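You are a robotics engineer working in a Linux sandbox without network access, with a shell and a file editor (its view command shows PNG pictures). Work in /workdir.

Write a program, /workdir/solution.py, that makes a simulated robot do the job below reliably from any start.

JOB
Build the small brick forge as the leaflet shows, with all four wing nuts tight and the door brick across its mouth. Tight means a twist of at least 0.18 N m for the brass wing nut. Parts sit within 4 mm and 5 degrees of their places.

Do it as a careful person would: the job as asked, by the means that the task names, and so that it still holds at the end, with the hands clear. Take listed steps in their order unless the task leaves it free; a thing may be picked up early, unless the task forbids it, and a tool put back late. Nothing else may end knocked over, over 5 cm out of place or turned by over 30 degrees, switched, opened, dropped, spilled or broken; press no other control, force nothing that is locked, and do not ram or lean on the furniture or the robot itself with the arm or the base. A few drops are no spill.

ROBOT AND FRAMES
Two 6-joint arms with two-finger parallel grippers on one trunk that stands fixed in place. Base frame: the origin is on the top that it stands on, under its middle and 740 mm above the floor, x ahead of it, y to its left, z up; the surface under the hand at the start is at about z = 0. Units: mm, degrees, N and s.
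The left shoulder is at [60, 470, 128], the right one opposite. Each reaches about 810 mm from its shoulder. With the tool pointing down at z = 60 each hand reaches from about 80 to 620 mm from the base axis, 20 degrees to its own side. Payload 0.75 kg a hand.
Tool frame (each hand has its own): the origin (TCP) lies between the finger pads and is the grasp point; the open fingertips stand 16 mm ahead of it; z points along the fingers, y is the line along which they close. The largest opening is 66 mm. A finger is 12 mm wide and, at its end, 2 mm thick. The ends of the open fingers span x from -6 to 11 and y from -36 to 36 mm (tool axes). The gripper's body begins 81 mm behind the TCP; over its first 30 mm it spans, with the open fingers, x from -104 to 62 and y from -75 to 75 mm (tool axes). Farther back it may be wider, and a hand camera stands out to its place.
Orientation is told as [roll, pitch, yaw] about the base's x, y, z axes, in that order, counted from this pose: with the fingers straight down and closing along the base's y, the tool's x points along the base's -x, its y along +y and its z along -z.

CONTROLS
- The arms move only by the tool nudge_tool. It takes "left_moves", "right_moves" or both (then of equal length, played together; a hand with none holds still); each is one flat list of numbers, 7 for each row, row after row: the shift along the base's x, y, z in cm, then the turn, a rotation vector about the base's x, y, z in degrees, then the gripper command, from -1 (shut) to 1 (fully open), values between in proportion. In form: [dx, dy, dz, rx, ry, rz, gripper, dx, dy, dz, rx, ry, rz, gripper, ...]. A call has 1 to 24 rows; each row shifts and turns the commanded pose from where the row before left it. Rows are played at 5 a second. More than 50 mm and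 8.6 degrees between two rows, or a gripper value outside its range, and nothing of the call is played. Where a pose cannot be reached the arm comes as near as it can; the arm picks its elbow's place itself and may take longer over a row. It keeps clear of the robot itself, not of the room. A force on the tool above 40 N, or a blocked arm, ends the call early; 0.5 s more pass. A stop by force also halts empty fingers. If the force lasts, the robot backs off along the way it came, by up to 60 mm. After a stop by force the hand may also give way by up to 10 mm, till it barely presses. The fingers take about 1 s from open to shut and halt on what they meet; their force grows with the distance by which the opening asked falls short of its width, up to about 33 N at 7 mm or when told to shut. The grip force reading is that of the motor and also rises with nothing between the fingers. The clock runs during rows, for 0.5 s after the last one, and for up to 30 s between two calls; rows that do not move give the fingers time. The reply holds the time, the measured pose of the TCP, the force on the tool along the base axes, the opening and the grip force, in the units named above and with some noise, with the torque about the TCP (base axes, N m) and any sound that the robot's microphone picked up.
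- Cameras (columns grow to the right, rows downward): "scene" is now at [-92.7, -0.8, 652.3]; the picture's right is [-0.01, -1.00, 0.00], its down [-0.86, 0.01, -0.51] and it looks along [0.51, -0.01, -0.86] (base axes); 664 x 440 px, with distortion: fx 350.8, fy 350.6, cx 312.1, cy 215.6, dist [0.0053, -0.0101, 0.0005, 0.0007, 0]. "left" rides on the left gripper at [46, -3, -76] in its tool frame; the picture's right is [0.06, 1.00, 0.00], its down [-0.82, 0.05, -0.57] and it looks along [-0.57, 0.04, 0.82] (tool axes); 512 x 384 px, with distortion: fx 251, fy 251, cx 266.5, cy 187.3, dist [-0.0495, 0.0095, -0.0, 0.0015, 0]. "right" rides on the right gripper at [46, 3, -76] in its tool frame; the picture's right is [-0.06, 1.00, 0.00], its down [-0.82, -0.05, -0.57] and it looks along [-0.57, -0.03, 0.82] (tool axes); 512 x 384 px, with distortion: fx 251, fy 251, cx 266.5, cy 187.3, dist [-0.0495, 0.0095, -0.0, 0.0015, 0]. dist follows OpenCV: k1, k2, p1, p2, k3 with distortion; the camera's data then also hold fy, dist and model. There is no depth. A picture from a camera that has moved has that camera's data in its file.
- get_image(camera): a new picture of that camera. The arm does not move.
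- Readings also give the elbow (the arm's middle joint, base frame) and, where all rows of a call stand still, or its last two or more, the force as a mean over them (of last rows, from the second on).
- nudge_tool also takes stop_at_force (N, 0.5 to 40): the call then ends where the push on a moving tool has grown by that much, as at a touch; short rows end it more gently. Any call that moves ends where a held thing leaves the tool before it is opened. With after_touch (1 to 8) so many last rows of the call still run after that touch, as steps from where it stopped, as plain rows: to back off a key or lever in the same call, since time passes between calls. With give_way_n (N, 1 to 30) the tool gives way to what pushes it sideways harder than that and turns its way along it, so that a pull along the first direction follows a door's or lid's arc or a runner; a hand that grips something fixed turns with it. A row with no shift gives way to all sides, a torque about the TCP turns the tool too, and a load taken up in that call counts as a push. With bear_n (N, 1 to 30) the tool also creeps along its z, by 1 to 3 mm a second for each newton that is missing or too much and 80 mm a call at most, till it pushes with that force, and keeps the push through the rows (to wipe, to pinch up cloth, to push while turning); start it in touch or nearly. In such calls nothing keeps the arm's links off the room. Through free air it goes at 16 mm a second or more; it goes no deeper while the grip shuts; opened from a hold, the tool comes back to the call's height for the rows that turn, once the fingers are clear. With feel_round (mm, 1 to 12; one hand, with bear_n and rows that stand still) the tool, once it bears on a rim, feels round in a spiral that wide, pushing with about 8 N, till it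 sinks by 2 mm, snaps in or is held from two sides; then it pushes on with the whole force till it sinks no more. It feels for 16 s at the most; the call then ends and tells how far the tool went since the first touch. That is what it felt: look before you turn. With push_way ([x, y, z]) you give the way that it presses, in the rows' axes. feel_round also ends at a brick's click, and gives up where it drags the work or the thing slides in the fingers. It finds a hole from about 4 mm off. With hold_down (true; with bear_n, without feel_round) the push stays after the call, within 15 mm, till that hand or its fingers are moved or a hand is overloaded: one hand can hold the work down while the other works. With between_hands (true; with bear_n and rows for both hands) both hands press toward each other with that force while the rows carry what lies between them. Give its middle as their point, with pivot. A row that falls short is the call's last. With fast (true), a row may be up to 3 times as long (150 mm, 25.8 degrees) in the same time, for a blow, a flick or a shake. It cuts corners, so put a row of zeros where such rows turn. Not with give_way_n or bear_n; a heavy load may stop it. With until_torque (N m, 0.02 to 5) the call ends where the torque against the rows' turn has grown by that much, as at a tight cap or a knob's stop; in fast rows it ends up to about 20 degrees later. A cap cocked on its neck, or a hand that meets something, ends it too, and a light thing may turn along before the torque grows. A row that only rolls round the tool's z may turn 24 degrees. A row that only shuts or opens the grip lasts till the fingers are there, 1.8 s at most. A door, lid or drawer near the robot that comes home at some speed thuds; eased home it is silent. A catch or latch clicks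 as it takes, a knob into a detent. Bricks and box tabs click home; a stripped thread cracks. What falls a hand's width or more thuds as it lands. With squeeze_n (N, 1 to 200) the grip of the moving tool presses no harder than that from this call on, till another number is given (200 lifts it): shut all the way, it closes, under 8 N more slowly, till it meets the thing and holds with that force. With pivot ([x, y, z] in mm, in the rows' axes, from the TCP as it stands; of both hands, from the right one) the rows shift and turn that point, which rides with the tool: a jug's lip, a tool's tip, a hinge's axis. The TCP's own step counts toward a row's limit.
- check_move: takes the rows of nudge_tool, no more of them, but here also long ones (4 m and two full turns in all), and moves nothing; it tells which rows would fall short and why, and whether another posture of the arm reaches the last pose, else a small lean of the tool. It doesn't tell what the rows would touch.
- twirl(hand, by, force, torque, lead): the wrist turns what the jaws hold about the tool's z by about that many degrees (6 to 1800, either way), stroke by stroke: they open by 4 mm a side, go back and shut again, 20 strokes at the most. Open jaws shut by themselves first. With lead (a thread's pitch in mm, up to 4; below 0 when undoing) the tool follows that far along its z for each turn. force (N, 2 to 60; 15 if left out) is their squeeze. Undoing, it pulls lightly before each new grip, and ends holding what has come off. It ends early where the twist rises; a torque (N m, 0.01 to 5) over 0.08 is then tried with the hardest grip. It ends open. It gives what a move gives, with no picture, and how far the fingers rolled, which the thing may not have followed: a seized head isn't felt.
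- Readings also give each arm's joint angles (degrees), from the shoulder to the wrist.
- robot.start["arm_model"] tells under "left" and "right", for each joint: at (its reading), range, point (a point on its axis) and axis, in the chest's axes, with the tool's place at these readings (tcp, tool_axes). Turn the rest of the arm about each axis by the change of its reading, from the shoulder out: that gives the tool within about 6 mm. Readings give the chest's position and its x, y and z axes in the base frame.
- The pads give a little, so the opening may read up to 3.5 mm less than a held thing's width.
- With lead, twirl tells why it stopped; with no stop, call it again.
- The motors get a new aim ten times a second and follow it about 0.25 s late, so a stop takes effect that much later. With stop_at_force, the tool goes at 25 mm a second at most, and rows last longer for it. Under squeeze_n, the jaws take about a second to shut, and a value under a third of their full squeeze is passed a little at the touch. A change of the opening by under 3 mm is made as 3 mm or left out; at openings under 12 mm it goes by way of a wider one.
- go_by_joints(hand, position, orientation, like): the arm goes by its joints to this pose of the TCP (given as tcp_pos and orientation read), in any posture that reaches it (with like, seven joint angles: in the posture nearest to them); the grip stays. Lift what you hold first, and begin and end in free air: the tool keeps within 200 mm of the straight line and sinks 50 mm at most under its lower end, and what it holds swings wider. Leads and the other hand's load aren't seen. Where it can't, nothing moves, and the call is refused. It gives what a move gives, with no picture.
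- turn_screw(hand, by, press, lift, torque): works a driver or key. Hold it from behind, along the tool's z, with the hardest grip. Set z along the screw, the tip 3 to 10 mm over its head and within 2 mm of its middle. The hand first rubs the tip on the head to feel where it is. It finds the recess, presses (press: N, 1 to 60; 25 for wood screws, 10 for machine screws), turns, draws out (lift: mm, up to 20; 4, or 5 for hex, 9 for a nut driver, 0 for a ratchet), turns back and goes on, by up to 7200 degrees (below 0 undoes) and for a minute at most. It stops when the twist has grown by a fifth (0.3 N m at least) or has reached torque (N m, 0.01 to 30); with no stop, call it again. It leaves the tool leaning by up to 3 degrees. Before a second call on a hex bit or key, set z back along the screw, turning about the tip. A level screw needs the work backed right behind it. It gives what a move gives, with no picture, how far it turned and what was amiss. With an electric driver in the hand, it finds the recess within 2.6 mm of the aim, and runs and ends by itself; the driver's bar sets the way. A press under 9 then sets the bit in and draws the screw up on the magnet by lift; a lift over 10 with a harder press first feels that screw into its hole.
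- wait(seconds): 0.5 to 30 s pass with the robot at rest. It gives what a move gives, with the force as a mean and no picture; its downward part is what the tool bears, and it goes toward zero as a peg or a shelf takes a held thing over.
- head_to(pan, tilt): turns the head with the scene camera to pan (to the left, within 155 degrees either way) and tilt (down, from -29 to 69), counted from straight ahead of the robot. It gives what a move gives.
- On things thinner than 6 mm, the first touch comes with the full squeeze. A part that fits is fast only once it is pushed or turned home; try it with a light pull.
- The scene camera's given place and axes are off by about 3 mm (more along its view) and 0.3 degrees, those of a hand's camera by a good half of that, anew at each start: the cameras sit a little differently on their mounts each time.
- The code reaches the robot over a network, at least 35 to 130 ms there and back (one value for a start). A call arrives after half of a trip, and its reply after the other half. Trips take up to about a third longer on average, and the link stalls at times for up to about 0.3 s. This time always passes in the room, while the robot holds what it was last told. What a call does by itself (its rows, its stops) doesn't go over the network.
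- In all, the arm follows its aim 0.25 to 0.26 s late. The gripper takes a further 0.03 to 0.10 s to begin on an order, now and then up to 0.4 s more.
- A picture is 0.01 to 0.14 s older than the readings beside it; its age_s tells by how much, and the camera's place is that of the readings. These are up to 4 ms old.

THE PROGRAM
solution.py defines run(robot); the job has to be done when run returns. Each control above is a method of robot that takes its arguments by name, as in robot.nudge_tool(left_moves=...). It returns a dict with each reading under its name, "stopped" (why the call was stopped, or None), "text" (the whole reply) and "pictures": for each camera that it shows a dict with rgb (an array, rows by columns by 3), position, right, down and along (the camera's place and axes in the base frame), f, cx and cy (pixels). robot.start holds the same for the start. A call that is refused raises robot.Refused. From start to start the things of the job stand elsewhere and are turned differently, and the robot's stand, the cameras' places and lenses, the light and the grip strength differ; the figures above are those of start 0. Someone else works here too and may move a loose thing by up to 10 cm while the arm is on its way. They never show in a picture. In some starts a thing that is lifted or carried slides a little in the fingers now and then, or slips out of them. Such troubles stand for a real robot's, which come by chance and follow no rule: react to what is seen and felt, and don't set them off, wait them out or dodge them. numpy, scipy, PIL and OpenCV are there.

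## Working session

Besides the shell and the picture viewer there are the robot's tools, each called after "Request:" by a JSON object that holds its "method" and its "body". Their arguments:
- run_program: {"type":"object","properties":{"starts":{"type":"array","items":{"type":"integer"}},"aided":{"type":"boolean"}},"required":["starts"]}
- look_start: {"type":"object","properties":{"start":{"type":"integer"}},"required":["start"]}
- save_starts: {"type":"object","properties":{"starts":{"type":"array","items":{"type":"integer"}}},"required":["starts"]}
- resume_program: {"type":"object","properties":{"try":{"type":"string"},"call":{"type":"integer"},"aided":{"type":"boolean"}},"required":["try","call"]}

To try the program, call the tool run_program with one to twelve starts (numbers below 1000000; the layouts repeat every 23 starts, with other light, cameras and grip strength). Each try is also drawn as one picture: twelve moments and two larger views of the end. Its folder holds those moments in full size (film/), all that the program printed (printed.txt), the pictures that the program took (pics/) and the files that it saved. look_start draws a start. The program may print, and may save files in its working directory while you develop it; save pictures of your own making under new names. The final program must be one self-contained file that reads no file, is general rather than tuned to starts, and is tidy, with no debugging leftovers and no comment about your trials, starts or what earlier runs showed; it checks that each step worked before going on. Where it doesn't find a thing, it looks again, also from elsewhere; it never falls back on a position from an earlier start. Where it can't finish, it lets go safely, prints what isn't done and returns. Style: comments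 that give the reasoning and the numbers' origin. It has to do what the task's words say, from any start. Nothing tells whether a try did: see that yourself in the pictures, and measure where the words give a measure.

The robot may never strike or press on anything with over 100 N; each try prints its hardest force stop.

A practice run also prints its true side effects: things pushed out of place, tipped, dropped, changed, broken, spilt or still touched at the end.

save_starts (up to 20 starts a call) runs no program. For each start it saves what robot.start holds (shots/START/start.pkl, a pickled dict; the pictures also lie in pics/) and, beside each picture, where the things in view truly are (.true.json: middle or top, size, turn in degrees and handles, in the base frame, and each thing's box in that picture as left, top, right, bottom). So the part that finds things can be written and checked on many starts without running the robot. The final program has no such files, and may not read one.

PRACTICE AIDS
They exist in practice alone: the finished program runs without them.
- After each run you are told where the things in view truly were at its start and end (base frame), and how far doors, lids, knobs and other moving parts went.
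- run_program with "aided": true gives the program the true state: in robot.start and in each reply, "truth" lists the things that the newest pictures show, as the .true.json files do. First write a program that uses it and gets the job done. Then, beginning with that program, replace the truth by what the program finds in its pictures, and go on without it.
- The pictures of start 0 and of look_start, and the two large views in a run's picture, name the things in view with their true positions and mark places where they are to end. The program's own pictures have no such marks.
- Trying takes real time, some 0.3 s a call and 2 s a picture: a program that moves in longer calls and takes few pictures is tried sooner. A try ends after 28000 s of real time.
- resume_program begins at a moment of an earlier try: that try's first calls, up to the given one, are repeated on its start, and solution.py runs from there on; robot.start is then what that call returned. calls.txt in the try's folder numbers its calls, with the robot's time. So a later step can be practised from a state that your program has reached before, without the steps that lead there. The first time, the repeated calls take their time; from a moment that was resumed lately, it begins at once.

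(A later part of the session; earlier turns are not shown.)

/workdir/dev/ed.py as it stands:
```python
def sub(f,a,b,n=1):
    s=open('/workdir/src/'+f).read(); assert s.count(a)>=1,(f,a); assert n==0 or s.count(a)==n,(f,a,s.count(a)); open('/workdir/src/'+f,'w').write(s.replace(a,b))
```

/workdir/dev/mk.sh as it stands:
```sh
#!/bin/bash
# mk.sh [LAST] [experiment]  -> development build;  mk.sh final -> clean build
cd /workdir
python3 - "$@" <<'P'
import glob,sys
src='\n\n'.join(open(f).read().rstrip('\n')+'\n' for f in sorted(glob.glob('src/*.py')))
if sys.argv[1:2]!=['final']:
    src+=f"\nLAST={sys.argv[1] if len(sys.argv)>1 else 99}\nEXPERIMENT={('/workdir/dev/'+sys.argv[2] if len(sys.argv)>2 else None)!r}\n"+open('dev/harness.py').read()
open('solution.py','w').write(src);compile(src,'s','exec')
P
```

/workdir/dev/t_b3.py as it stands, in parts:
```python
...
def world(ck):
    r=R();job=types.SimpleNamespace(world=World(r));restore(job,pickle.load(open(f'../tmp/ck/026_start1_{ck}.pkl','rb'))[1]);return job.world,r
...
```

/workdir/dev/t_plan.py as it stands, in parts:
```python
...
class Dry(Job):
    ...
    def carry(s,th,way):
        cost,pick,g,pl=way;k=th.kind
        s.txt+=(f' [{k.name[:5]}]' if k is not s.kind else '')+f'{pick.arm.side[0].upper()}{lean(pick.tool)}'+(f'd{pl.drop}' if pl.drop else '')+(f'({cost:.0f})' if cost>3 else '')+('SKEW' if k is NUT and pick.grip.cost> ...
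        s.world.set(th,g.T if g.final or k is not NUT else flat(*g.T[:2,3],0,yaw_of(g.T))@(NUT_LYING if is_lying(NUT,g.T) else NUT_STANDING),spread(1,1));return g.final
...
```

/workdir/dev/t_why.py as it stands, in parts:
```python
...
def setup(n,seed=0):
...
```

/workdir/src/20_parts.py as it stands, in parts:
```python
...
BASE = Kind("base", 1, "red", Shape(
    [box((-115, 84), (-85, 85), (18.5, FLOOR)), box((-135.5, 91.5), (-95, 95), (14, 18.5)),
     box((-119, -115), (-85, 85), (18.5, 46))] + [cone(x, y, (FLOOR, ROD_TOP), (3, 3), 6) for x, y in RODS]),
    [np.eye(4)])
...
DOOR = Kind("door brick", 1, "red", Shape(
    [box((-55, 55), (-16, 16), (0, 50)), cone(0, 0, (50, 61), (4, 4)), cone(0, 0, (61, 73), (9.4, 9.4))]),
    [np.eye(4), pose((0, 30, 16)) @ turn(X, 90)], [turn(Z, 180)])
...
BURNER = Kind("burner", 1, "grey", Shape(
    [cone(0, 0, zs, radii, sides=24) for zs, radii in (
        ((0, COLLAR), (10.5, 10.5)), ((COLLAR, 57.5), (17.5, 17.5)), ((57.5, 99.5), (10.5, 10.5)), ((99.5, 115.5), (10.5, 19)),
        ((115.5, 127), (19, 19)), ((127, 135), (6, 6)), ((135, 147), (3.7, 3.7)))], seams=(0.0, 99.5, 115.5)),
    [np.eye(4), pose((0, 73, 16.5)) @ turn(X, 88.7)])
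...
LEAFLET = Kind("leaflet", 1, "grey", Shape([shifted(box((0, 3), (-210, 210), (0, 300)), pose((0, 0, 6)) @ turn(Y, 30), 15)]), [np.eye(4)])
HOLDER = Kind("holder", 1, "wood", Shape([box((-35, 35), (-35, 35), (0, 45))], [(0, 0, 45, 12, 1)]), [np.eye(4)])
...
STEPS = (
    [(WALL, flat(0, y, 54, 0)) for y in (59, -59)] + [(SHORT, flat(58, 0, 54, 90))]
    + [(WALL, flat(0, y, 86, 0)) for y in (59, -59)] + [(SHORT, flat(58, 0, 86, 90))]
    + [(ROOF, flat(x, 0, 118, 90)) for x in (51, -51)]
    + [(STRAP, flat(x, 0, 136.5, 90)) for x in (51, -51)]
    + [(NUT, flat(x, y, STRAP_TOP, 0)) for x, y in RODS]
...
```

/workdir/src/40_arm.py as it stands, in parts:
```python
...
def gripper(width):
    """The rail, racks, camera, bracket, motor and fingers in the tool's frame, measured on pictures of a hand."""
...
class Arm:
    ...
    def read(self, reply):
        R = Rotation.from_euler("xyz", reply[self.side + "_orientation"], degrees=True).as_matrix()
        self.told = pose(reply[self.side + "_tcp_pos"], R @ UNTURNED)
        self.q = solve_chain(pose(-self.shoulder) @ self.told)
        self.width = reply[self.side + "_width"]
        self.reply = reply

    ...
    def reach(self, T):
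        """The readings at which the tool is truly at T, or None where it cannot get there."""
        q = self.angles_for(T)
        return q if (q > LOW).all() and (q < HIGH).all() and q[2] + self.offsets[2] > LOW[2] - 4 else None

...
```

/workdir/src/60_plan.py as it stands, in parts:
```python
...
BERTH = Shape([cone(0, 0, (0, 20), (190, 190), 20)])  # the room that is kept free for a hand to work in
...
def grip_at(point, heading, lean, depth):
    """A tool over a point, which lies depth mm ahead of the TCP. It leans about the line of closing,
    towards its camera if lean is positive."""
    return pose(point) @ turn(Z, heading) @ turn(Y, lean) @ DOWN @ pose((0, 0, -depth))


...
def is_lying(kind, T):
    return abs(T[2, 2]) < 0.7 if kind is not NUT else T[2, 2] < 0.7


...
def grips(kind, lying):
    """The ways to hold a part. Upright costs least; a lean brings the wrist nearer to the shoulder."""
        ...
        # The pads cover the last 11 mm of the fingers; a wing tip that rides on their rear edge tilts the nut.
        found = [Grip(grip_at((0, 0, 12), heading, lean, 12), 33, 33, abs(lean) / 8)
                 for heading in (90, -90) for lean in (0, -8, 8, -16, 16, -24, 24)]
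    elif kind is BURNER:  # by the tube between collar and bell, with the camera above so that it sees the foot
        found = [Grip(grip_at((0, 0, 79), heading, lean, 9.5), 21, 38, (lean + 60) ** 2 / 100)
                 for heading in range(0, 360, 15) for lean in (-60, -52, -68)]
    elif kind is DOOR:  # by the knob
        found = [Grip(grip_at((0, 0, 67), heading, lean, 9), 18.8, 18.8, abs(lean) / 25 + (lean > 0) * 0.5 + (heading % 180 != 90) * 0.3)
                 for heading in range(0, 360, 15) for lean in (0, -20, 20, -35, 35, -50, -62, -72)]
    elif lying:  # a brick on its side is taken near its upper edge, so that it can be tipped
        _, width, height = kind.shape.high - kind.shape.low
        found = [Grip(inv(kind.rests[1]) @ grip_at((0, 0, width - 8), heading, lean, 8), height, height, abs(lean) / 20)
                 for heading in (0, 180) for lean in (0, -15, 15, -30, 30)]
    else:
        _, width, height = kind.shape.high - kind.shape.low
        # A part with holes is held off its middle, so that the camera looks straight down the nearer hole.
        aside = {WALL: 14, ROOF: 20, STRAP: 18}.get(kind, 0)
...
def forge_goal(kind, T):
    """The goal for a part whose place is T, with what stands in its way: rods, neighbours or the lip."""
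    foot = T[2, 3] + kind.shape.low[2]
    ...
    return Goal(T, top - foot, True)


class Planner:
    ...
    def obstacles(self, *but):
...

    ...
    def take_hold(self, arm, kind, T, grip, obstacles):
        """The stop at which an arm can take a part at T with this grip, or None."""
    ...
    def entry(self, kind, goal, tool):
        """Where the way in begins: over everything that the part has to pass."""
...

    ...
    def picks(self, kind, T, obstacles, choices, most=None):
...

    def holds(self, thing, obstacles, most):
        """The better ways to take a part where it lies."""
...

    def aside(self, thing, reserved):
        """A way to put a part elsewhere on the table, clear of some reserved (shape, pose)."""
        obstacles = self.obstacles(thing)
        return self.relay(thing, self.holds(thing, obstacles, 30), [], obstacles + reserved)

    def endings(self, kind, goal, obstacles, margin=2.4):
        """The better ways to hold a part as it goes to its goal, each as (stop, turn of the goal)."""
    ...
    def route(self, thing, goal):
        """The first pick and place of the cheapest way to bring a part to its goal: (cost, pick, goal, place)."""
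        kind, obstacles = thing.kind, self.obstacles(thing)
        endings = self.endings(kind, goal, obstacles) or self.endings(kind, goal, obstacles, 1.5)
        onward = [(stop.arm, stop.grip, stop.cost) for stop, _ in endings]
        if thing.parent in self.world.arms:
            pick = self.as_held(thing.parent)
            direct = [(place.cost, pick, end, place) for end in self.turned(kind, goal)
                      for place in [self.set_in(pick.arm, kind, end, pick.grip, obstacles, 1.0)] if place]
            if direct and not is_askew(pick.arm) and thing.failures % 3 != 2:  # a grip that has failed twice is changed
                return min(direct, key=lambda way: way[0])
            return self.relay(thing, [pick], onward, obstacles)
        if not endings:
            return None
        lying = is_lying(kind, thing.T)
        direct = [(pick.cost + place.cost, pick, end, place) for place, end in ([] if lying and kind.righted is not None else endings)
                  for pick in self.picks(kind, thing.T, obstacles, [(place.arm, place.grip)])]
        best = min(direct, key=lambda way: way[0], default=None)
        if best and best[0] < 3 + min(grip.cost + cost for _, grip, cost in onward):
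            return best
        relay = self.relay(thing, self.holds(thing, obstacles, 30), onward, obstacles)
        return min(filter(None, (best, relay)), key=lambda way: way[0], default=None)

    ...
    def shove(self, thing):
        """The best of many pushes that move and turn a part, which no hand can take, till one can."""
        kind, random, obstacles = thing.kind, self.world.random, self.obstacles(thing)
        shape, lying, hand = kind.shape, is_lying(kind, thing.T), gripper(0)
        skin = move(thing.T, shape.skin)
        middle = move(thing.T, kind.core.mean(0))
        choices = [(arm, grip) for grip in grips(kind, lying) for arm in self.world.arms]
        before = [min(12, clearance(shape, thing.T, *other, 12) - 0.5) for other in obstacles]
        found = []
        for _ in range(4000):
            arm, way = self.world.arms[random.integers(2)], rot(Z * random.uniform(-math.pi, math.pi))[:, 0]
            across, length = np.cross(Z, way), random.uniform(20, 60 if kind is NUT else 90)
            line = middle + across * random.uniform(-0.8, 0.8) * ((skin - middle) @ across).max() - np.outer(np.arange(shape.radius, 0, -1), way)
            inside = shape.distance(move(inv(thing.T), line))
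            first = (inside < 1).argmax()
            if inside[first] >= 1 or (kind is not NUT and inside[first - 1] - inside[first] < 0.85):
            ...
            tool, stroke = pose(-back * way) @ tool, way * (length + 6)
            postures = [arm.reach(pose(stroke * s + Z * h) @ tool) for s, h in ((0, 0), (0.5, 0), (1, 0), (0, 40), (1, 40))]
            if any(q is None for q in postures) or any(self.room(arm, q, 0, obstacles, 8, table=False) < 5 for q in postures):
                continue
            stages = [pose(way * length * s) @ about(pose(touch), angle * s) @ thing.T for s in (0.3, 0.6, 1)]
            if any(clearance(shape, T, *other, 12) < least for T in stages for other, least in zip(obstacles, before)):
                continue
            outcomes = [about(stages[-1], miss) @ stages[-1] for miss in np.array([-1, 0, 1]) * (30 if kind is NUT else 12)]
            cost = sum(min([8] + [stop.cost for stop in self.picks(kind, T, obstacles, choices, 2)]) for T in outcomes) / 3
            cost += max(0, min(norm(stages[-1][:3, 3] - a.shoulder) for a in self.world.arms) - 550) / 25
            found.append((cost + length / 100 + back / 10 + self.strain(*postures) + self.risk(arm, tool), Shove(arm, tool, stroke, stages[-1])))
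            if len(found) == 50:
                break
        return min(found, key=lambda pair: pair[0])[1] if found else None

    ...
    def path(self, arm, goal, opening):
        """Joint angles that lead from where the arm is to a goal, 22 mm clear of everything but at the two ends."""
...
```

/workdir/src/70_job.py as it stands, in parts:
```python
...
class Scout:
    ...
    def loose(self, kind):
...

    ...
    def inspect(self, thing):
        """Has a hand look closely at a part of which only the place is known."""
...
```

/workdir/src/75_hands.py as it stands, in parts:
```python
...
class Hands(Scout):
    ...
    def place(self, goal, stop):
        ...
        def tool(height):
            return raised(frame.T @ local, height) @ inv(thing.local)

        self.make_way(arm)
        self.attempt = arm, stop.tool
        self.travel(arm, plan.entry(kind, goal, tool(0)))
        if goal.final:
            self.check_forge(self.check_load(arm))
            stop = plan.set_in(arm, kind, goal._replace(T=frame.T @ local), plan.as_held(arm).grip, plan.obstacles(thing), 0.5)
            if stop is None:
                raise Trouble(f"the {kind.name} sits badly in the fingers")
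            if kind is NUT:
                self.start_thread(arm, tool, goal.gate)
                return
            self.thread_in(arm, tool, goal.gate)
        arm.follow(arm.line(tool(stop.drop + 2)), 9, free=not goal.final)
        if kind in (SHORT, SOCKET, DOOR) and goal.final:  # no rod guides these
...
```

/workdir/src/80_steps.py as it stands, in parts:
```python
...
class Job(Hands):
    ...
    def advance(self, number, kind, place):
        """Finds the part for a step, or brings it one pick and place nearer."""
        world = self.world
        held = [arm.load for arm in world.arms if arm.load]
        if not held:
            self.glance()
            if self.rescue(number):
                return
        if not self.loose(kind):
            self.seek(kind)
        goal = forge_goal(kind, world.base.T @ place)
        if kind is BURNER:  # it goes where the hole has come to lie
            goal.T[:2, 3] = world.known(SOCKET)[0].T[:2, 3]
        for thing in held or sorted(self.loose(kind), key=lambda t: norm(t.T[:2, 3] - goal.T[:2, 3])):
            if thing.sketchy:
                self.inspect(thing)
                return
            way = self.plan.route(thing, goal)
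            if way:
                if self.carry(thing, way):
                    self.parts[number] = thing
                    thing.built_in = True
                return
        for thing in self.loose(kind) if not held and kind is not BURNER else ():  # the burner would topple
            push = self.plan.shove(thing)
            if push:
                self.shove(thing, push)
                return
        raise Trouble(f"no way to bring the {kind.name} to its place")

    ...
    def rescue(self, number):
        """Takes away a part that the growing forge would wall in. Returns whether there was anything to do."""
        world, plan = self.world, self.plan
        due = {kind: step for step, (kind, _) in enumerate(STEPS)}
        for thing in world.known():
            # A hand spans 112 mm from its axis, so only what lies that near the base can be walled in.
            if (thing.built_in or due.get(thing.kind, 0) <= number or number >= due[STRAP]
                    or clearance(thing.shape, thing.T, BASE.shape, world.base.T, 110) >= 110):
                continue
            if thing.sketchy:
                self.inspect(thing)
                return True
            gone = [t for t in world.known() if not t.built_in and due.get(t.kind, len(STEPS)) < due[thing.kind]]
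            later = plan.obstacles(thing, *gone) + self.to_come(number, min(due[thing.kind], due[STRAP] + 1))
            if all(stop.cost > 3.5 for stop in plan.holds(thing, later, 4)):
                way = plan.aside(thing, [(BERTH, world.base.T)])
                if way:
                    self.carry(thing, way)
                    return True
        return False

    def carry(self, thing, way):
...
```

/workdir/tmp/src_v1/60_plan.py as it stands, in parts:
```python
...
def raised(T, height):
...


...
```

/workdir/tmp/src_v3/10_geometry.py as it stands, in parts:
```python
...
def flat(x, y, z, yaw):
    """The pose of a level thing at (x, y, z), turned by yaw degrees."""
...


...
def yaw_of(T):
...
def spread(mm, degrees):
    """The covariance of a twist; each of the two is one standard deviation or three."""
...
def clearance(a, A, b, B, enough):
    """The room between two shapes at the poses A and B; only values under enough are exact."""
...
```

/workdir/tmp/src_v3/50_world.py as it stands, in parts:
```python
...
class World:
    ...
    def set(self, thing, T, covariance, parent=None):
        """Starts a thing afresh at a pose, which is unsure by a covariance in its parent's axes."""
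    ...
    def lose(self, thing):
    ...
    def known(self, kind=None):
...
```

```bash
cd /workdir; python3 - <<'P'
import sys;sys.path.insert(0,'dev')
from ed import sub
sub('60_plan.py','''    def aside(self, thing, reserved):''','''    def effort(self, kind, T, obstacles):
        """The cost of the best way to take a part at T, and 9 at the most."""
        best = 9
        for grip, arm in itertools.product(grips(kind, is_lying(kind, T)), self.world.arms):
            stop = grip.cost < best and self.take_hold(arm, kind, T, grip, obstacles)
            best = min(best, stop.cost) if stop else best
        return best

    def is_awkward(self, thing, *without):
        return not thing.sketchy and self.effort(thing.kind, thing.T, self.obstacles(thing, *without)) > 7

    def aside(self, thing, reserved):''')
sub('60_plan.py','''        shape, lying, hand = kind.shape, is_lying(kind, thing.T), gripper(0)
''','''        shape, hand = kind.shape, gripper(0)
''')
sub('60_plan.py','''        choices = [(arm, grip) for grip in grips(kind, lying) for arm in self.world.arms]
        before''','''        before''')
sub('60_plan.py','''sum(min([8] + [stop.cost for stop in self.picks(kind, T, obstacles, choices, 2)]) for T in outcomes) / 3''','''sum(self.effort(kind, T, obstacles) for T in outcomes) / 3''')
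sub('80_steps.py','''        for thing in held or sorted(self.loose(kind), key=lambda t: norm(t.T[:2, 3] - goal.T[:2, 3])):
            if thing.sketchy:
                self.inspect(thing)
                return
''','''        for thing in held or sorted(self.loose(kind), key=lambda t: (self.plan.is_awkward(t), norm(t.T[:2, 3] - goal.T[:2, 3]))):
            if thing.sketchy:
                self.inspect(thing)
                return
            if not held and self.free_up(thing):
                return
''')
sub('80_steps.py','''        for thing in self.loose(kind) if not held and kind is not BURNER else ():  # the burner would topple
            push = self.plan.shove(thing)
            if push:
                self.shove(thing, push)
                return
''','')
sub('80_steps.py','''            if all(stop.cost > 3.5 for stop in plan.holds(thing, later, 4)):
                way = plan.aside(thing, [(BERTH, world.base.T)])
                if way:
                    self.carry(thing, way)
                    return True
        return False
''','''            if plan.effort(thing.kind, thing.T, later) > 3.5 and (self.free_up(thing) or self.put_aside(thing)):
                return True
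        return False

    def put_aside(self, thing, *others):
        """Takes a part away from the forge and from some others. Returns whether there was a way to."""
        if thing.sketchy:
            self.inspect(thing)
            return True
        way = self.plan.aside(thing, [(BERTH, flat(*t.T[:2, 3], 0, 0)) for t in (self.world.base, *others)])
        if way:
            self.carry(thing, way)
        return bool(way)

    def free_up(self, thing):
        """For a part that can hardly be taken, puts aside a neighbour that is in the way, or else pushes
        the part itself. Returns whether it did."""
        if not self.plan.is_awkward(thing):
            return False
        others = [t for t in self.world.known() if t is not thing and not t.built_in and t.kind not in (BASE, LEAFLET, HOLDER)]
        others = sorted(others, key=lambda t: norm(t.T[:2, 3] - thing.T[:2, 3]))[:4]
        for some in [*itertools.combinations(others, 1), *itertools.combinations(others, 2)]:
            if not self.plan.is_awkward(thing, *some) and self.put_aside(some[0], thing):
                return True
        push = thing.kind is not BURNER and self.plan.shove(thing)  # the burner would topple
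        if push:
            self.shove(thing, push)
        return bool(push)
''')
P
cd dev; cat > t_d2.py <<'P'
exec(open('t_why.py').read().split("if __name__")[0])
job,w,P=setup(2);print([(t.kind.name,t.T[:2,3].round(),round(yaw_of(t.T))) for t in w.known() if t.kind in(LEAFLET,HOLDER,BASE)])
for t in w.known():
    if t.kind not in (BASE,LEAFLET,HOLDER): w.lose(t);t.last_seen=None
for kind,place in STEPS[:16]:
    th=[x for x in w.things if x.kind is kind and x.local is None][0];w.set(th,w.base.T@place,spread(1,1));th.built_in=True
T=w.base.T@STEPS[16][1];goal=forge_goal(DOOR,T)
obs=[(t.kind.name,t.shape,t.T) for t in w.known()]
out=[]
for a,h,lean in itertools.product(w.arms,range(0,360,5),(-20,-35,-50,-56,-62,-72,-80,-88,20,35,50,62,72,80)):
    tool=T@grip_at((0,0,67),h,lean,9);q=a.reach(tool);e=P.entry(DOOR,goal,tool)
    if q is None or a.reach(e) is None: continue
    hand=gripper(26)
    rs=sorted((round(float(min(clearance(hand,x,s,at,20) for x in (tool,raised(tool,10),raised(tool,20),raised(tool,30)))),1),n) for n,s,at in obs)[:2]
    re=sorted((round(float(clearance(hand,e,s,at,20)),1),n) for n,s,at in obs)[:1]
    out.append((rs[0][0],a.side[0],h,lean,q.round().tolist(),rs,re))
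for o in sorted(out)[::-1][:14]: print(o)
P
python3 t_d2.py;  F=1 timeout 500 python3 t_plan.py 3
```

```text
[('base', array([387.,  51.]), -169), ('leaflet', array([562.,  61.]), 1), ('holder', array([422., 474.]), -85)]
(2.0, 'l', 340, -88, [-23.0, 46.0, 82.0, -97.0, 77.0, -52.0], [(2.0, 'roof brick'), (2.8, 'wall brick')], [(12.6, 'base')])
(1.9, 'l', 335, -88, [-23.0, 48.0, 76.0, -93.0, 82.0, -55.0], [(1.9, 'roof brick'), (3.9, 'base')], [(7.2, 'leaflet')])
(1.9, 'l', 135, 72, [-24.0, 59.0, 43.0, -70.0, 96.0, 104.0], [(1.9, 'leaflet'), (2.0, 'roof brick')], [(1.6, 'leaflet')])
(1.8, 'l', 145, 80, [-23.0, 52.0, 62.0, -80.0, 87.0, 114.0], [(1.8, 'roof brick'), (9.6, 'leaflet')], [(9.3, 'leaflet')])
(1.7, 'l', 140, 72, [-24.0, 54.0, 53.0, -71.0, 90.0, 108.0], [(1.7, 'roof brick'), (12.2, 'strap')], [(12.2, 'leaflet')])
(1.7, 'l', 135, 62, [-25.0, 56.0, 42.0, -61.0, 94.0, 101.0], [(1.7, 'roof brick'), (11.1, 'strap')], [(16.6, 'roof brick')])
(1.6, 'l', 335, -80, [-23.0, 45.0, 76.0, -86.0, 77.0, -60.0], [(1.6, 'roof brick'), (6.5, 'wall brick')], [(16.2, 'leaflet')])
(1.6, 'l', 330, -80, [-23.0, 49.0, 69.0, -83.0, 82.0, -63.0], [(1.6, 'roof brick'), (4.5, 'leaflet')], [(4.2, 'leaflet')])
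(1.6, 'l', 155, 80, [-23.0, 45.0, 76.0, -86.0, 77.0, 120.0], [(1.6, 'roof brick'), (6.5, 'wall brick')], [(18.8, 'roof brick')])
(1.6, 'l', 150, 80, [-23.0, 49.0, 69.0, -83.0, 82.0, 117.0], [(1.6, 'roof brick'), (9.2, 'wall brick')], [(15.9, 'leaflet')])
(1.4, 'l', 335, -72, [-24.0, 43.0, 75.0, -78.0, 73.0, -66.0], [(1.4, 'roof brick'), (6.9, 'wall brick')], [(18.5, 'roof brick')])
(1.4, 'l', 325, -72, [-24.0, 50.0, 61.0, -73.0, 84.0, -70.0], [(1.4, 'roof brick'), (2.2, 'leaflet')], [(1.9, 'leaflet')])
(1.4, 'l', 155, 72, [-24.0, 43.0, 75.0, -78.0, 73.0, 114.0], [(1.4, 'roof brick'), (6.9, 'wall brick')], [(18.5, 'roof brick')])
(1.4, 'l', 145, 72, [-24.0, 50.0, 61.0, -73.0, 84.0, 110.0], [(1.4, 'roof brick'), (11.4, 'strap')], [(17.4, 'roof brick')])
3 81 wall : [burne]R0(4) [wing ]R0(6)L35(6)L0d13
```

```bash
cd /workdir; python3 - <<'P'
import sys;sys.path.insert(0,'dev')
from ed import sub
sub('60_plan.py','self.endings(kind, goal, obstacles, 1.5)','self.endings(kind, goal, obstacles, 1.2)')
sub('60_plan.py','pick.grip, obstacles, 1.0)]','pick.grip, obstacles, 0.6)]')
sub('75_hands.py','plan.obstacles(thing), 0.5)','plan.obstacles(thing), 0.1)')
P
cd dev; (F=1 python3 t_plan.py 2 0 1 4 5 6 7 8 9 10 11 > ../tmp/d1.txt 2>&1 &) ; F=1 timeout 570 python3 t_plan.py 12 13 14 15 16 17 18 > ../tmp/d2.txt; cat ../tmp/d1.txt ../tmp/d2.txt; sed -n 270,336p ../src/50_world.py
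```

```text
2 61 door :FAIL(picks 30 at [518. 247.   0.] -102)
0 68 
1 51 wall : [short]R17(7)L8(5)R0d13
4 73 
5 54 
6 52 
7 43 wall : [wing ]R38(7)L0d13
8 42 
12 94 short: SHOVE(l22 [627. 214.]/-62->[641. 218.]/-80)  SHOVE(l40 [641. 218.]/-80->[645. 196.]/-68)  SHOVE(l30 [645. 196.]/-68->[654. 179.]/-56) FAIL(picks 0 at [654. 179.  16.] -56) wing :R12(6)R0(6)R38(3)R0
13 53 wall : [wing ]R0(7)L17(5)L0d13
14 50 
15 91 wing : SHOVE(r20 [  56. -346.]/86->[ 102. -346.]/42)  SHOVE(r33 [ 102. -346.]/42->[ 150. -360.]/32)  SHOVE(r23 [ 150. -360.]/32->[ 191. -393.]/-15) R25(11)R38(3)R0
16 55 
17 43 
18 86 wall : [wing ]R12(7)L12(6)R0d13 wing :R0(6)R38(3)R0(6)R38(3)R0
        H, g = np.zeros((self.size, self.size)), np.zeros(self.size)
        for thing in things:
            pixels, normals, Q = picture.outline(thing.shape, inv(camera) @ thing.T, rows[thing])
            offsets, strengths = picture.find_edges(pixels, normals, reach)
            weights = np.clip((strengths - 0.15) / 0.5, 0, 1) / (1 + (offsets / (0.25 * reach)) ** 2) ** 2 / 0.5 ** 2
            points = move(camera, Q)
            centre = points.mean(0)
            pull = np.einsum("ni,nij->nj", normals, picture.slopes(Q)) @ camera[:3, :3].T
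            A = np.c_[pull, np.cross(points - centre, pull)]
            own = A.T @ (A * weights[:, None])
            # Shading shifts all edges of a thing alike, by about 0.25 px, however many there are.
            shift = 0.25 * Q[:, 2].mean() / picture.f[0]
            damp = np.linalg.inv(np.eye(6) + own @ spread(shift, shift / thing.shape.radius / DEG))
            J = lever(-centre) @ (thing.slopes(self.size) - of_eye)
            H += J.T @ damp @ own @ J
            g += J.T @ damp @ A.T @ (weights * offsets)
        return H, g

    def look(self, camera):
        """Takes a picture and learns from all known things in it. The picture keeps their supports."""
        picture = self.take(camera)
        here = picture.eye.T[:3, 3]
        # The edges of a thing under 14 px in radius blur into one another; paper and wood are not measured exactly.
        things = [t for t in self.known() if t.kind not in (LEAFLET, HOLDER) and not t.sketchy
                  and t.shape.radius * picture.f[0] / norm(t.T[:3, 3] - here) > 14]
        unsure = [t for t in things if t.unsure]
        picture.supports = self.fit(picture, [t for t in things if not t.unsure])
        for thing in sorted(unsure, key=lambda t: -t.shape.radius):
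            picture.supports.update(self.fit(picture, [thing]))
        for thing, support in picture.supports.items():
            if support > 0.45:
                thing.doubts = 0
            elif support < 0.3 and self.in_view(picture, thing) > 0.5:
                thing.doubts += 1
        return picture

    def in_view(self, picture, thing):
        """The share of a thing that is neither hidden nor outside the picture."""
        camera, points = picture.eye.T, move(thing.T, thing.kind.core)
        seen = picture.clear(picture.project(move(inv(camera), points)))
        for other in self.known():
            for solid in other.shape.solids if other is not thing else ():
                seen &= ~solid.hides(move(inv(other.T), camera[:3, 3]), move(inv(other.T), points), 1)
        return seen.mean()

    def forge(self):
        """The base and all that has been built onto it."""
        return [thing for thing in self.known() if thing is self.base or thing.built_in]

    def candidates(self, picture, kind, rest, colour, core, free, near, radius):
        """Places where a thing of this kind may lie in this way, going by one of its colours, each with its merit."""
        v, u = np.nonzero((picture.colours[colour] > 0.6) & free)
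        if len(u) < 3:
            return []
        middle = move(rest, core.mean(0))
        spots = self.on_plane(picture, np.c_[u, v][self.random.integers(0, len(u), min(30000, 30 * len(u)))], middle[2])
        spots = spots[(norm(spots[:, :2] - near[:2], axis=1) < radius) & on_table(spots)][:10000]
        twists = np.c_[spots - middle, np.zeros((len(spots), 2)), self.random.uniform(-math.pi, math.pi, len(spots))]
        if not len(spots):
            return []
        if kind is LEAFLET:  # it faces the robot
            twists[:, 5] /= 12
        twists[:, :2] += self.random.normal(size=(len(spots), 2)) * (0.3 * kind.shape.radius if kind is NUT else 1)
        poses = twisted_many(pose(middle), twists) @ pose(-middle) @ rest
        into = inv(picture.eye.T)
        poses = poses[np.argsort(-self.tint(picture, kind, into @ poses, True))[:2500]]
        rows = np.sort(self.random.permutation(len(kind.shape.points))[:450 if kind is BURNER else 110])  # few of a round body's show
```

```bash
cd /workdir; python3 - <<'P'
import sys;sys.path.insert(0,'dev')
from ed import sub
sub('60_plan.py','(0, -20, 20, -35, 35, -50, -62, -72)]','(0, -20, 20, -35, 35, -50, -62, 62, 72)]')
P
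cd dev; timeout 570 python3 t_plan.py 2; F=1 timeout 400 python3 t_plan.py 19 20 21 22;  cat ../tmp/d1.txt
```

```text
2 65 wall :L0(6)R8d13(3) wall :L0d13 short:L0d11 wall :L35 wall :L0 short:L0 roof :L0 roof :L8 strap:R12d5 strap:R0d3(5)L0d3 wing :R0(6)R38(4)R0 wing :R38(3)L0 wing :R0(6)R38(5)R24(3) wing :R0(6)R38(4)L0 burne:R35 burne:L60 door :L0(6)L72(4)
19 77 
20 47 
21 45 wing :R0(6)R38(4)R44(8)R38(4)R8
22 53 
2 61 door :FAIL(picks 30 at [518. 247.   0.] -102)
0 68 
1 51 wall : [short]R17(7)L8(5)R0d13
4 73 
5 54 
6 52 
7 43 wall : [wing ]R38(7)L0d13
8 42 
9 56 wing :R12(6)R38(4)R38(6)R8
10 72 wing : SHOVE(r40 [ 657. -250.]/26->[ 612. -269.]/-5) R38(3)R0
11 49 wing :R25(7)R38(4)R38(5)L8
```

```bash
cd /workdir; echo "{39:{0:'drop',8:'drop',10:'drop'},40:{15:'drop',16:'drop'},43:{14:'drop',6:'drop'},45:{3:'base',2:'drop',12:'drop'}}" > dev/FAULTS; dev/mk.sh; cp -r src tmp/src_v4
```

```text
(no output)
```

Request:
{"method": "run_program", "body": {"starts": [39,40,43,45,2,15], "aided": true}}

```text
start 39: the program ran to its end; ended at 960 s after 584 calls; force stops 0; side effects: none; picture: runs/030_start39/film.png
truly, at the start (base frame, mm): forge base middle [304.0, -133.0, 74.0], turned -89.0 degrees; wall brick middle [98.0, -141.0, 16.0], turned -166.0 degrees; wall brick middle [486.0, -18.0, 16.0], turned -168.0 degrees; wall brick middle [206.0, 168.0, 16.0], turned -89.0 degrees; wall brick middle [214.0, 283.0, 16.0], turned -96.0 degrees; short brick middle [506.0, 297.0, 16.0], turned 73.0 degrees; roof brick middle [303.0, -342.0, 16.0], turned 101.0 degrees; clamp strap middle [290.0, -465.0, 15.0], turned -7.0 degrees; short brick middle [418.0, 430.0, 16.0], turned 166.0 degrees; roof brick middle [491.0, -255.0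, 16.0], turned 105.0 degrees; clamp strap middle [283.0, -521.0, 15.0], turned -7.0 degrees; burner brick middle [468.0, -477.0, 28.0], turned 134.0 degrees; gas burner middle [340.0, 316.0, 74.0], turned -5.0 degrees; door brick middle [486.0, 191.0, 37.0], turned 170.0 degrees; brass wing nut middle [108.0, -281.0, 5.0], turned 39.0 degrees; brass wing nut middle [384.0, -608.0, 5.0], turned 163.0 degrees
truly, at the end (base frame, mm): forge base middle [304.0, -133.0, 74.0], turned -89.0 degrees; wall brick middle [326.0, -192.0, 54.0], turned 91.0 degrees; wall brick middle [325.0, -75.0, 54.0], turned -89.0 degrees; wall brick middle [325.0, -74.0, 86.0], turned 91.0 degrees; wall brick middle [327.0, -191.0, 86.0], turned -89.0 degrees; short brick middle [383.0, -133.0, 54.0], turned -89.0 degrees; roof brick middle [274.0, -133.0, 118.0], turned -89.0 degrees; clamp strap middle [377.0, -133.0, 137.0], turned -89.0 degrees; short brick middle [384.0, -132.0, 86.0], turned -89.0 degrees; roof brick middle [376.0, -132.0, 118.0], turned 91.0 degrees; clamp strap middle [275.0, -134.0, 137.0], turned -89.0 degrees; burner brick middle [468.0, -477.0, 28.0], turned 134.0 degrees; gas burner middle [340.0, 316.0, 74.0], turned -5.0 degrees; door brick middle [486.0, 191.0, 37.0], turned 170.0 degrees; brass wing nut middle [108.0, -281.0, 5.0], turned 39.0 degrees; brass wing nut middle [384.0, -608.0, 5.0], turned 163.0 degrees
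Stopped: gave up on the wing nut: the right arm was stopped: out of reach.
Not done: wing nut, wing nut, wing nut, wing nut, burner brick, burner, door brick.
calls 584 time 959.7 cpu 169 done 10 troubles 26

start 40: the program ran to its end; ended at 1909 s after 1096 calls; force stops 0; side effects: bf door is still touched; picture: runs/030_start40/film.png
truly, at the start (base frame, mm): forge base middle [311.0, -64.0, 74.0], turned -90.0 degrees; wall brick middle [129.0, 74.0, 16.0], turned -28.0 degrees; wall brick middle [240.0, 164.0, 16.0], turned 16.0 degrees; wall brick middle [351.0, 382.0, 16.0], turned -2.0 degrees; wall brick middle [216.0, 373.0, 16.0], turned -55.0 degrees; short brick middle [339.0, 188.0, 16.0], turned -128.0 degrees; roof brick middle [83.0, -134.0, 16.0], turned -123.0 degrees; clamp strap middle [291.0, -433.0, 15.0], turned 10.0 degrees; short brick middle [557.0, 236.0, 16.0], turned 139.0 degrees; roof brick middle [257.0, -290.0, 16.0], turned 63.0 degrees; clamp strap middle [301.0, -488.0, 15.0], turned 10.0 degrees; burner brick middle [435.0, -371.0, 28.0], turned 88.0 degrees; gas burner middle [447.0, 243.0, 74.0], turned -74.0 degrees; door brick middle [462.0, 120.0, 37.0], turned -42.0 degrees; brass wing nut middle [514.0, -328.0, 5.0], turned 86.0 degrees; brass wing nut middle [507.0, -107.0, 5.0], turned -69.0 degrees
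truly, at the end (base frame, mm): forge base middle [311.0, -64.0, 74.0], turned -90.0 degrees; wall brick middle [332.0, -5.0, 54.0], turned -90.0 degrees; wall brick middle [334.0, -6.0, 86.0], turned 89.0 degrees; roof brick middle [281.0, -63.0, 118.0], turned 89.0 degrees; clamp strap middle [383.0, -64.0, 136.0], turned 90.0 degrees; roof brick middle [383.0, -65.0, 118.0], turned 90.0 degrees; clamp strap middle [282.0, -64.0, 136.0], turned 90.0 degrees; burner brick middle [333.0, -65.0, 130.0], turned 90.0 degrees; door brick middle [153.0, -83.0, 273.0], turned -145.0 degrees; brass wing nut middle [282.0, -5.0, 148.0], turned -161.0 degrees; brass wing nut middle [384.0, -5.0, 148.0], turned 131.0 degrees; strap rest middle [296.0, -460.0, 6.0], turned 10.0 degrees
Stopped: gave up on the door brick: the left arm was stopped: out of reach.
The left hand could not be cleared: the left arm was stopped: out of reach.
Not done: door brick.
calls 1096 time 1908.8 cpu 188 done 16 troubles 30

start 43: the program ran to its end; ended at 1079 s after 692 calls; force stops 0; side effects: none; picture: runs/030_start43/film.png
truly, at the start (base frame, mm): forge base middle [313.0, -90.0, 74.0], turned -90.0 degrees; wall brick middle [116.0, -2.0, 16.0], turned -176.0 degrees; wall brick middle [294.0, 181.0, 16.0], turned -70.0 degrees; wall brick middle [373.0, 85.0, 16.0], turned -90.0 degrees; wall brick middle [346.0, 423.0, 16.0], turned -115.0 degrees; short brick middle [489.0, -50.0, 16.0], turned -155.0 degrees; roof brick middle [48.0, -172.0, 16.0], turned 143.0 degrees; clamp strap middle [371.0, -445.0, 15.0], turned 2.0 degrees; short brick middle [197.0, 73.0, 16.0], turned 70.0 degrees; roof brick middle [320.0, -294.0, 16.0], turned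 96.0 degrees; clamp strap middle [372.0, -501.0, 15.0], turned 2.0 degrees; burner brick middle [447.0, -317.0, 28.0], turned -179.0 degrees; gas burner middle [480.0, 215.0, 74.0], turned 63.0 degrees; door brick middle [563.0, 251.0, 37.0], turned 66.0 degrees; brass wing nut middle [244.0, -435.0, 5.0], turned 156.0 degrees; brass wing nut middle [388.0, -563.0, 5.0], turned 83.0 degrees
truly, at the end (base frame, mm): forge base middle [311.0, -94.0, 74.0], turned -91.0 degrees; wall brick middle [331.0, -153.0, 54.0], turned -91.0 degrees; wall brick middle [333.0, -36.0, 86.0], turned 89.0 degrees; wall brick middle [334.0, -36.0, 54.0], turned 89.0 degrees; wall brick middle [331.0, -154.0, 86.0], turned -91.0 degrees; short brick middle [390.0, -96.0, 54.0], turned 90.0 degrees; roof brick middle [282.0, -93.0, 118.0], turned 89.0 degrees; clamp strap middle [383.0, -96.0, 136.0], turned 89.0 degrees; short brick middle [390.0, -96.0, 86.0], turned 89.0 degrees; roof brick middle [383.0, -96.0, 118.0], turned 89.0 degrees; clamp strap middle [282.0, -94.0, 137.0], turned -91.0 degrees; burner brick middle [447.0, -317.0, 28.0], turned -179.0 degrees; gas burner middle [480.0, 215.0, 74.0], turned 63.0 degrees; door brick middle [563.0, 251.0, 37.0], turned 66.0 degrees; brass wing nut middle [244.0, -435.0, 5.0], turned 156.0 degrees; brass wing nut middle [388.0, -563.0, 5.0], turned 83.0 degrees
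Stopped: gave up on the wing nut: the wing nut is not on its rod.
Not done: wing nut, wing nut, wing nut, wing nut, burner brick, burner, door brick.
calls 692 time 1079.2 cpu 114 done 10 troubles 13

start 45: the program ran to its end; ended at 1848 s after 1094 calls; force stops 0; side effects: none; picture: runs/030_start45/film.png
truly, at the start (base frame, mm): forge base middle [313.0, -90.0, 74.0], turned -90.0 degrees; wall brick middle [246.0, 61.0, 16.0], turned -104.0 degrees; wall brick middle [226.0, 151.0, 16.0], turned -86.0 degrees; wall brick middle [323.0, 210.0, 16.0], turned -91.0 degrees; wall brick middle [253.0, 273.0, 16.0], turned -96.0 degrees; short brick middle [209.0, 405.0, 16.0], turned 83.0 degrees; roof brick middle [222.0, -364.0, 16.0], turned 156.0 degrees; clamp strap middle [346.0, -455.0, 15.0], turned 1.0 degrees; short brick middle [401.0, 74.0, 16.0], turned 136.0 degrees; roof brick middle [142.0, -162.0, 16.0], turned 101.0 degrees; clamp strap middle [348.0, -511.0, 15.0], turned 1.0 degrees; burner brick middle [458.0, -325.0, 28.0], turned -25.0 degrees; gas burner middle [487.0, 144.0, 74.0], turned -88.0 degrees; door brick middle [495.0, -155.0, 37.0], turned 77.0 degrees; brass wing nut middle [598.0, -383.0, 5.0], turned 34.0 degrees; brass wing nut middle [628.0, -447.0, 5.0], turned 64.0 degrees
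truly, at the end (base frame, mm): forge base middle [313.0, -97.0, 74.0], turned -88.0 degrees; wall brick middle [333.0, -38.0, 54.0], turned -88.0 degrees; wall brick middle [336.0, -157.0, 54.0], turned 92.0 degrees; wall brick middle [332.0, -39.0, 86.0], turned -88.0 degrees; wall brick middle [337.0, -156.0, 86.0], turned -88.0 degrees; roof brick middle [284.0, -98.0, 118.0], turned -88.0 degrees; clamp strap middle [384.0, -95.0, 136.0], turned -88.0 degrees; roof brick middle [385.0, -96.0, 118.0], turned 92.0 degrees; clamp strap middle [284.0, -99.0, 136.0], turned 92.0 degrees; burner brick middle [333.0, -98.0, 130.0], turned 92.0 degrees; gas burner middle [333.0, -98.0, 181.0], turned -76.0 degrees; door brick middle [241.0, -99.0, 75.0], turned 91.0 degrees; brass wing nut middle [282.0, -39.0, 148.0], turned 19.0 degrees; brass wing nut middle [285.0, -157.0, 148.0], turned -161.0 degrees; brass wing nut middle [384.0, -36.0, 148.0], turned 115.0 degrees; brass wing nut middle [387.0, -154.0, 148.0], turned 7.0 degrees
The forge is built and its wing nuts are tight.
calls 1094 time 1848.4 cpu 171 done 17 troubles 5

start 2: the program ran to its end; ended at 2089 s after 1262 calls; force stops 0; side effects: bf door is still touched; picture: runs/030_start2/film.png
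truly, at the start (base frame, mm): forge base middle [409.0, 55.0, 74.0], turned 101.0 degrees; wall brick middle [287.0, 225.0, 16.0], turned -89.0 degrees; wall brick middle [199.0, 344.0, 16.0], turned 134.0 degrees; wall brick middle [291.0, 521.0, 16.0], turned 21.0 degrees; wall brick middle [497.0, 581.0, 16.0], turned -96.0 degrees; short brick middle [351.0, 298.0, 16.0], turned 158.0 degrees; roof brick middle [179.0, 99.0, 16.0], turned -63.0 degrees; clamp strap middle [304.0, -320.0, 15.0], turned -3.0 degrees; short brick middle [524.0, 385.0, 16.0], turned -10.0 degrees; roof brick middle [225.0, -102.0, 16.0], turned -99.0 degrees; clamp strap middle [301.0, -376.0, 15.0], turned -3.0 degrees; burner brick middle [591.0, -316.0, 28.0], turned -146.0 degrees; gas burner middle [436.0, 406.0, 74.0], turned 171.0 degrees; door brick middle [518.0, 247.0, 37.0], turned -102.0 degrees; brass wing nut middle [524.0, -190.0, 5.0], turned 59.0 degrees; brass wing nut middle [476.0, -241.0, 5.0], turned 56.0 degrees
truly, at the end (base frame, mm): forge base middle [409.0, 53.0, 74.0], turned 100.0 degrees; wall brick middle [398.0, -10.0, 54.0], turned 100.0 degrees; wall brick middle [377.0, 107.0, 54.0], turned 101.0 degrees; wall brick middle [397.0, -9.0, 86.0], turned 101.0 degrees; wall brick middle [376.0, 106.0, 86.0], turned -79.0 degrees; short brick middle [330.0, 38.0, 54.0], turned 100.0 degrees; roof brick middle [336.0, 40.0, 118.0], turned -80.0 degrees; clamp strap middle [337.0, 40.0, 136.0], turned 100.0 degrees; short brick middle [330.0, 39.0, 86.0], turned -80.0 degrees; roof brick middle [437.0, 58.0, 118.0], turned -80.0 degrees; clamp strap middle [438.0, 59.0, 136.0], turned 100.0 degrees; burner brick middle [387.0, 50.0, 130.0],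 turned -79.0 degrees; gas burner middle [387.0, 49.0, 181.0], turned 121.0 degrees; door brick middle [496.0, 321.0, 69.0], turned -106.0 degrees; brass wing nut middle [448.0, 0.0, 148.0], turned 106.0 degrees; brass wing nut middle [427.0, 116.0, 148.0], turned -36.0 degrees
Stopped: gave up on the door brick: no way to bring the door brick to its place.
Not done: door brick.
calls 1262 time 2088.7 cpu 149 done 16 troubles 27

start 15: the program ran to its end; ended at 1859 s after 1051 calls; force stops 0; side effects: none; picture: runs/030_start15/film.png
truly, at the start (base frame, mm): forge base middle [315.0, -91.0, 74.0], turned -92.0 degrees; wall brick middle [298.0, 69.0, 16.0], turned -92.0 degrees; wall brick middle [280.0, 129.0, 16.0], turned -89.0 degrees; wall brick middle [286.0, 215.0, 16.0], turned -115.0 degrees; wall brick middle [209.0, 330.0, 16.0], turned 106.0 degrees; short brick middle [487.0, -51.0, 16.0], turned -133.0 degrees; roof brick middle [122.0, -212.0, 16.0], turned -73.0 degrees; clamp strap middle [286.0, -462.0, 15.0], turned 2.0 degrees; short brick middle [532.0, 264.0, 16.0], turned 34.0 degrees; roof brick middle [495.0, -323.0, 16.0], turned -84.0 degrees; clamp strap middle [289.0, -518.0, 15.0], turned 2.0 degrees; burner brick middle [357.0, -320.0, 28.0], turned -25.0 degrees; gas burner middle [629.0, 278.0, 74.0], turned 115.0 degrees; door brick middle [469.0, 131.0, 37.0], turned -16.0 degrees; brass wing nut middle [643.0, -352.0, 5.0], turned -101.0 degrees; brass wing nut middle [64.0, -347.0, 5.0], turned 86.0 degrees
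truly, at the end (base frame, mm): forge base middle [315.0, -91.0, 74.0], turned -92.0 degrees; wall brick middle [335.0, -151.0, 54.0], turned -92.0 degrees; wall brick middle [339.0, -34.0, 54.0], turned -92.0 degrees; wall brick middle [339.0, -34.0, 86.0], turned 88.0 degrees; wall brick middle [334.0, -151.0, 86.0], turned 87.0 degrees; roof brick middle [287.0, -91.0, 118.0], turned -92.0 degrees; clamp strap middle [387.0, -93.0, 136.0], turned 88.0 degrees; roof brick middle [387.0, -94.0, 118.0], turned 88.0 degrees; clamp strap middle [285.0, -91.0, 136.0], turned 88.0 degrees; burner brick middle [337.0, -93.0, 130.0], turned -92.0 degrees; gas burner middle [337.0, -92.0, 181.0], turned 89.0 degrees; door brick middle [241.0, -88.0, 75.0], turned -92.0 degrees; brass wing nut middle [390.0, -35.0, 148.0], turned 89.0 degrees; brass wing nut middle [288.0, -31.0, 148.0], turned -163.0 degrees; brass wing nut middle [283.0, -149.0, 148.0], turned -166.0 degrees; brass wing nut middle [385.0, -153.0, 148.0], turned 1.0 degrees
The forge is built and its wing nuts are tight.
calls 1051 time 1858.8 cpu 222 done 17 troubles 9
```

```bash
cd /workdir; for s in 39 40 43 45 2 15; do echo == $s; grep -E "TROUBLE|INJECT" runs/030_start$s/notes.txt | cut -c1-170 | awk '{k=$0; sub(/^\[[0-9]+ [0-9]+s\] */,"",k); if(k!=p) print; p=k}'; done; cat dev/n.py
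```

```text
== 39
[43 76s]       INJECT drop wall brick@[484.7 -20.1  67.9]/102
[45 78s]       TROUBLE injected drop
[366 616s]       INJECT drop strap@[ 289.2 -468.3   76.2]/-7
[368 618s]       TROUBLE injected drop
[438 710s]       INJECT drop wing nut@[ 215.9 -293.5   58.6]/14
[440 712s]       TROUBLE injected drop
[449 731s]       TROUBLE the right arm was stopped: out of reach
[583 956s]   TROUBLE gave up on the wing nut: the right arm was stopped: out of reach
== 40
[41 72s]       TROUBLE the forge is not where it was
[235 416s]         TROUBLE the short brick is not where it was
[977 1715s]       INJECT drop burner@[441.2 253.4  55.9]/-75
[979 1718s]       TROUBLE injected drop
[1012 1763s]       INJECT drop door brick@[458.4 126.7  37.6]/-42
[1014 1766s]       TROUBLE injected drop
[1032 1796s]       TROUBLE the left arm was stopped: out of reach
[1035 1808s]       TROUBLE the left arm was stopped: stopped in row 24 (left hand): the arm was blocked; the commanded pose is now the measured one
[1038 1813s]       TROUBLE the left arm was stopped: out of reach
[1095 1906s]   TROUBLE gave up on the door brick: the left arm was stopped: out of reach
[1096 1909s]     TROUBLE the left arm was stopped: out of reach
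== 43
[231 382s]       INJECT drop roof brick@[ 325.5 -296.2   45.2]/-84
[233 385s]       TROUBLE injected drop
[380 598s]       TROUBLE the right arm was stopped: out of reach
[501 814s]       TROUBLE the wing nut is not on its rod
[520 841s]       TROUBLE the forge is not where it was
[665 1030s]       TROUBLE the wing nut is not on its rod
[691 1074s]   TROUBLE gave up on the wing nut: the wing nut is not on its rod
== 45
[111 182s]       INJECT drop short brick@[405.4  74.9  74.2]/137
[113 185s]       TROUBLE injected drop
[172 286s]       INJECT base
[172 286s]       TROUBLE the left arm does not reach that far
[681 1123s]       INJECT drop wing nut@[ 600.7 -376.1   41.8]/34
[683 1126s]       TROUBLE injected drop
[1057 1786s]       TROUBLE the door brick does not show in the fingers
== 2
[50 91s]       TROUBLE the right arm does not reach that far
[842 1407s]     TROUBLE the wing nut does not get tight
[1218 2022s]       TROUBLE the left arm does not reach that far
[1220 2024s]   TROUBLE no way to bring the door brick to its place
[1262 2089s]   TROUBLE gave up on the door brick: no way to bring the door brick to its place
== 15
[25 41s]         TROUBLE the wall brick is not where it was
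[733 1296s]         TROUBLE the wing nut is not where it was
[799 1405s]   TROUBLE no way to bring the wing nut to its place
[803 1424s]       TROUBLE the right arm was stopped: out of reach
[821 1459s]         TROUBLE the wing nut is not where it was
#!/usr/bin/env python3
"""n.py RUN FROM TO [level] [width]: trace between two calls. level 0: no follow/look/settle/opening; 1: all"""
import sys,re,glob
run=glob.glob('/workdir/runs/'+sys.argv[1]+'*') if not sys.argv[1][-1].isdigit() or '_' not in sys.argv[1] else ['/workdir/runs/'+sys.argv[1]]
a,b=int(sys.argv[2]),int(sys.argv[3]);lv=int(sys.argv[4]) if len(sys.argv)>4 else 1;W=int(sys.argv[5]) if len(sys.argv)>5 else 150
n=0
for l in open(run[0]+'/notes.txt'):
    m=re.match(r'\[(\d+) \d+s\]( *)(.*)',l)
    if not m or not a<=int(m[1])<=b: continue
    t=m[3]
    if re.match(r"!! \w+ None \['stops so far",t) or t.startswith(('carry','verify','height_of','view ')): continue
    if lv==0 and t.startswith(('follow','look','settle','opening')): continue
    t=re.sub(r' +',' ',t).replace('[ ','[').replace(' brick','').replace('; the commanded pose is now the measured one','')
    t=re.sub(r' cpu 0\.\d','',t)
    print(m[1],t[:W]);n+=1
    if n>110: print('...');break
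```

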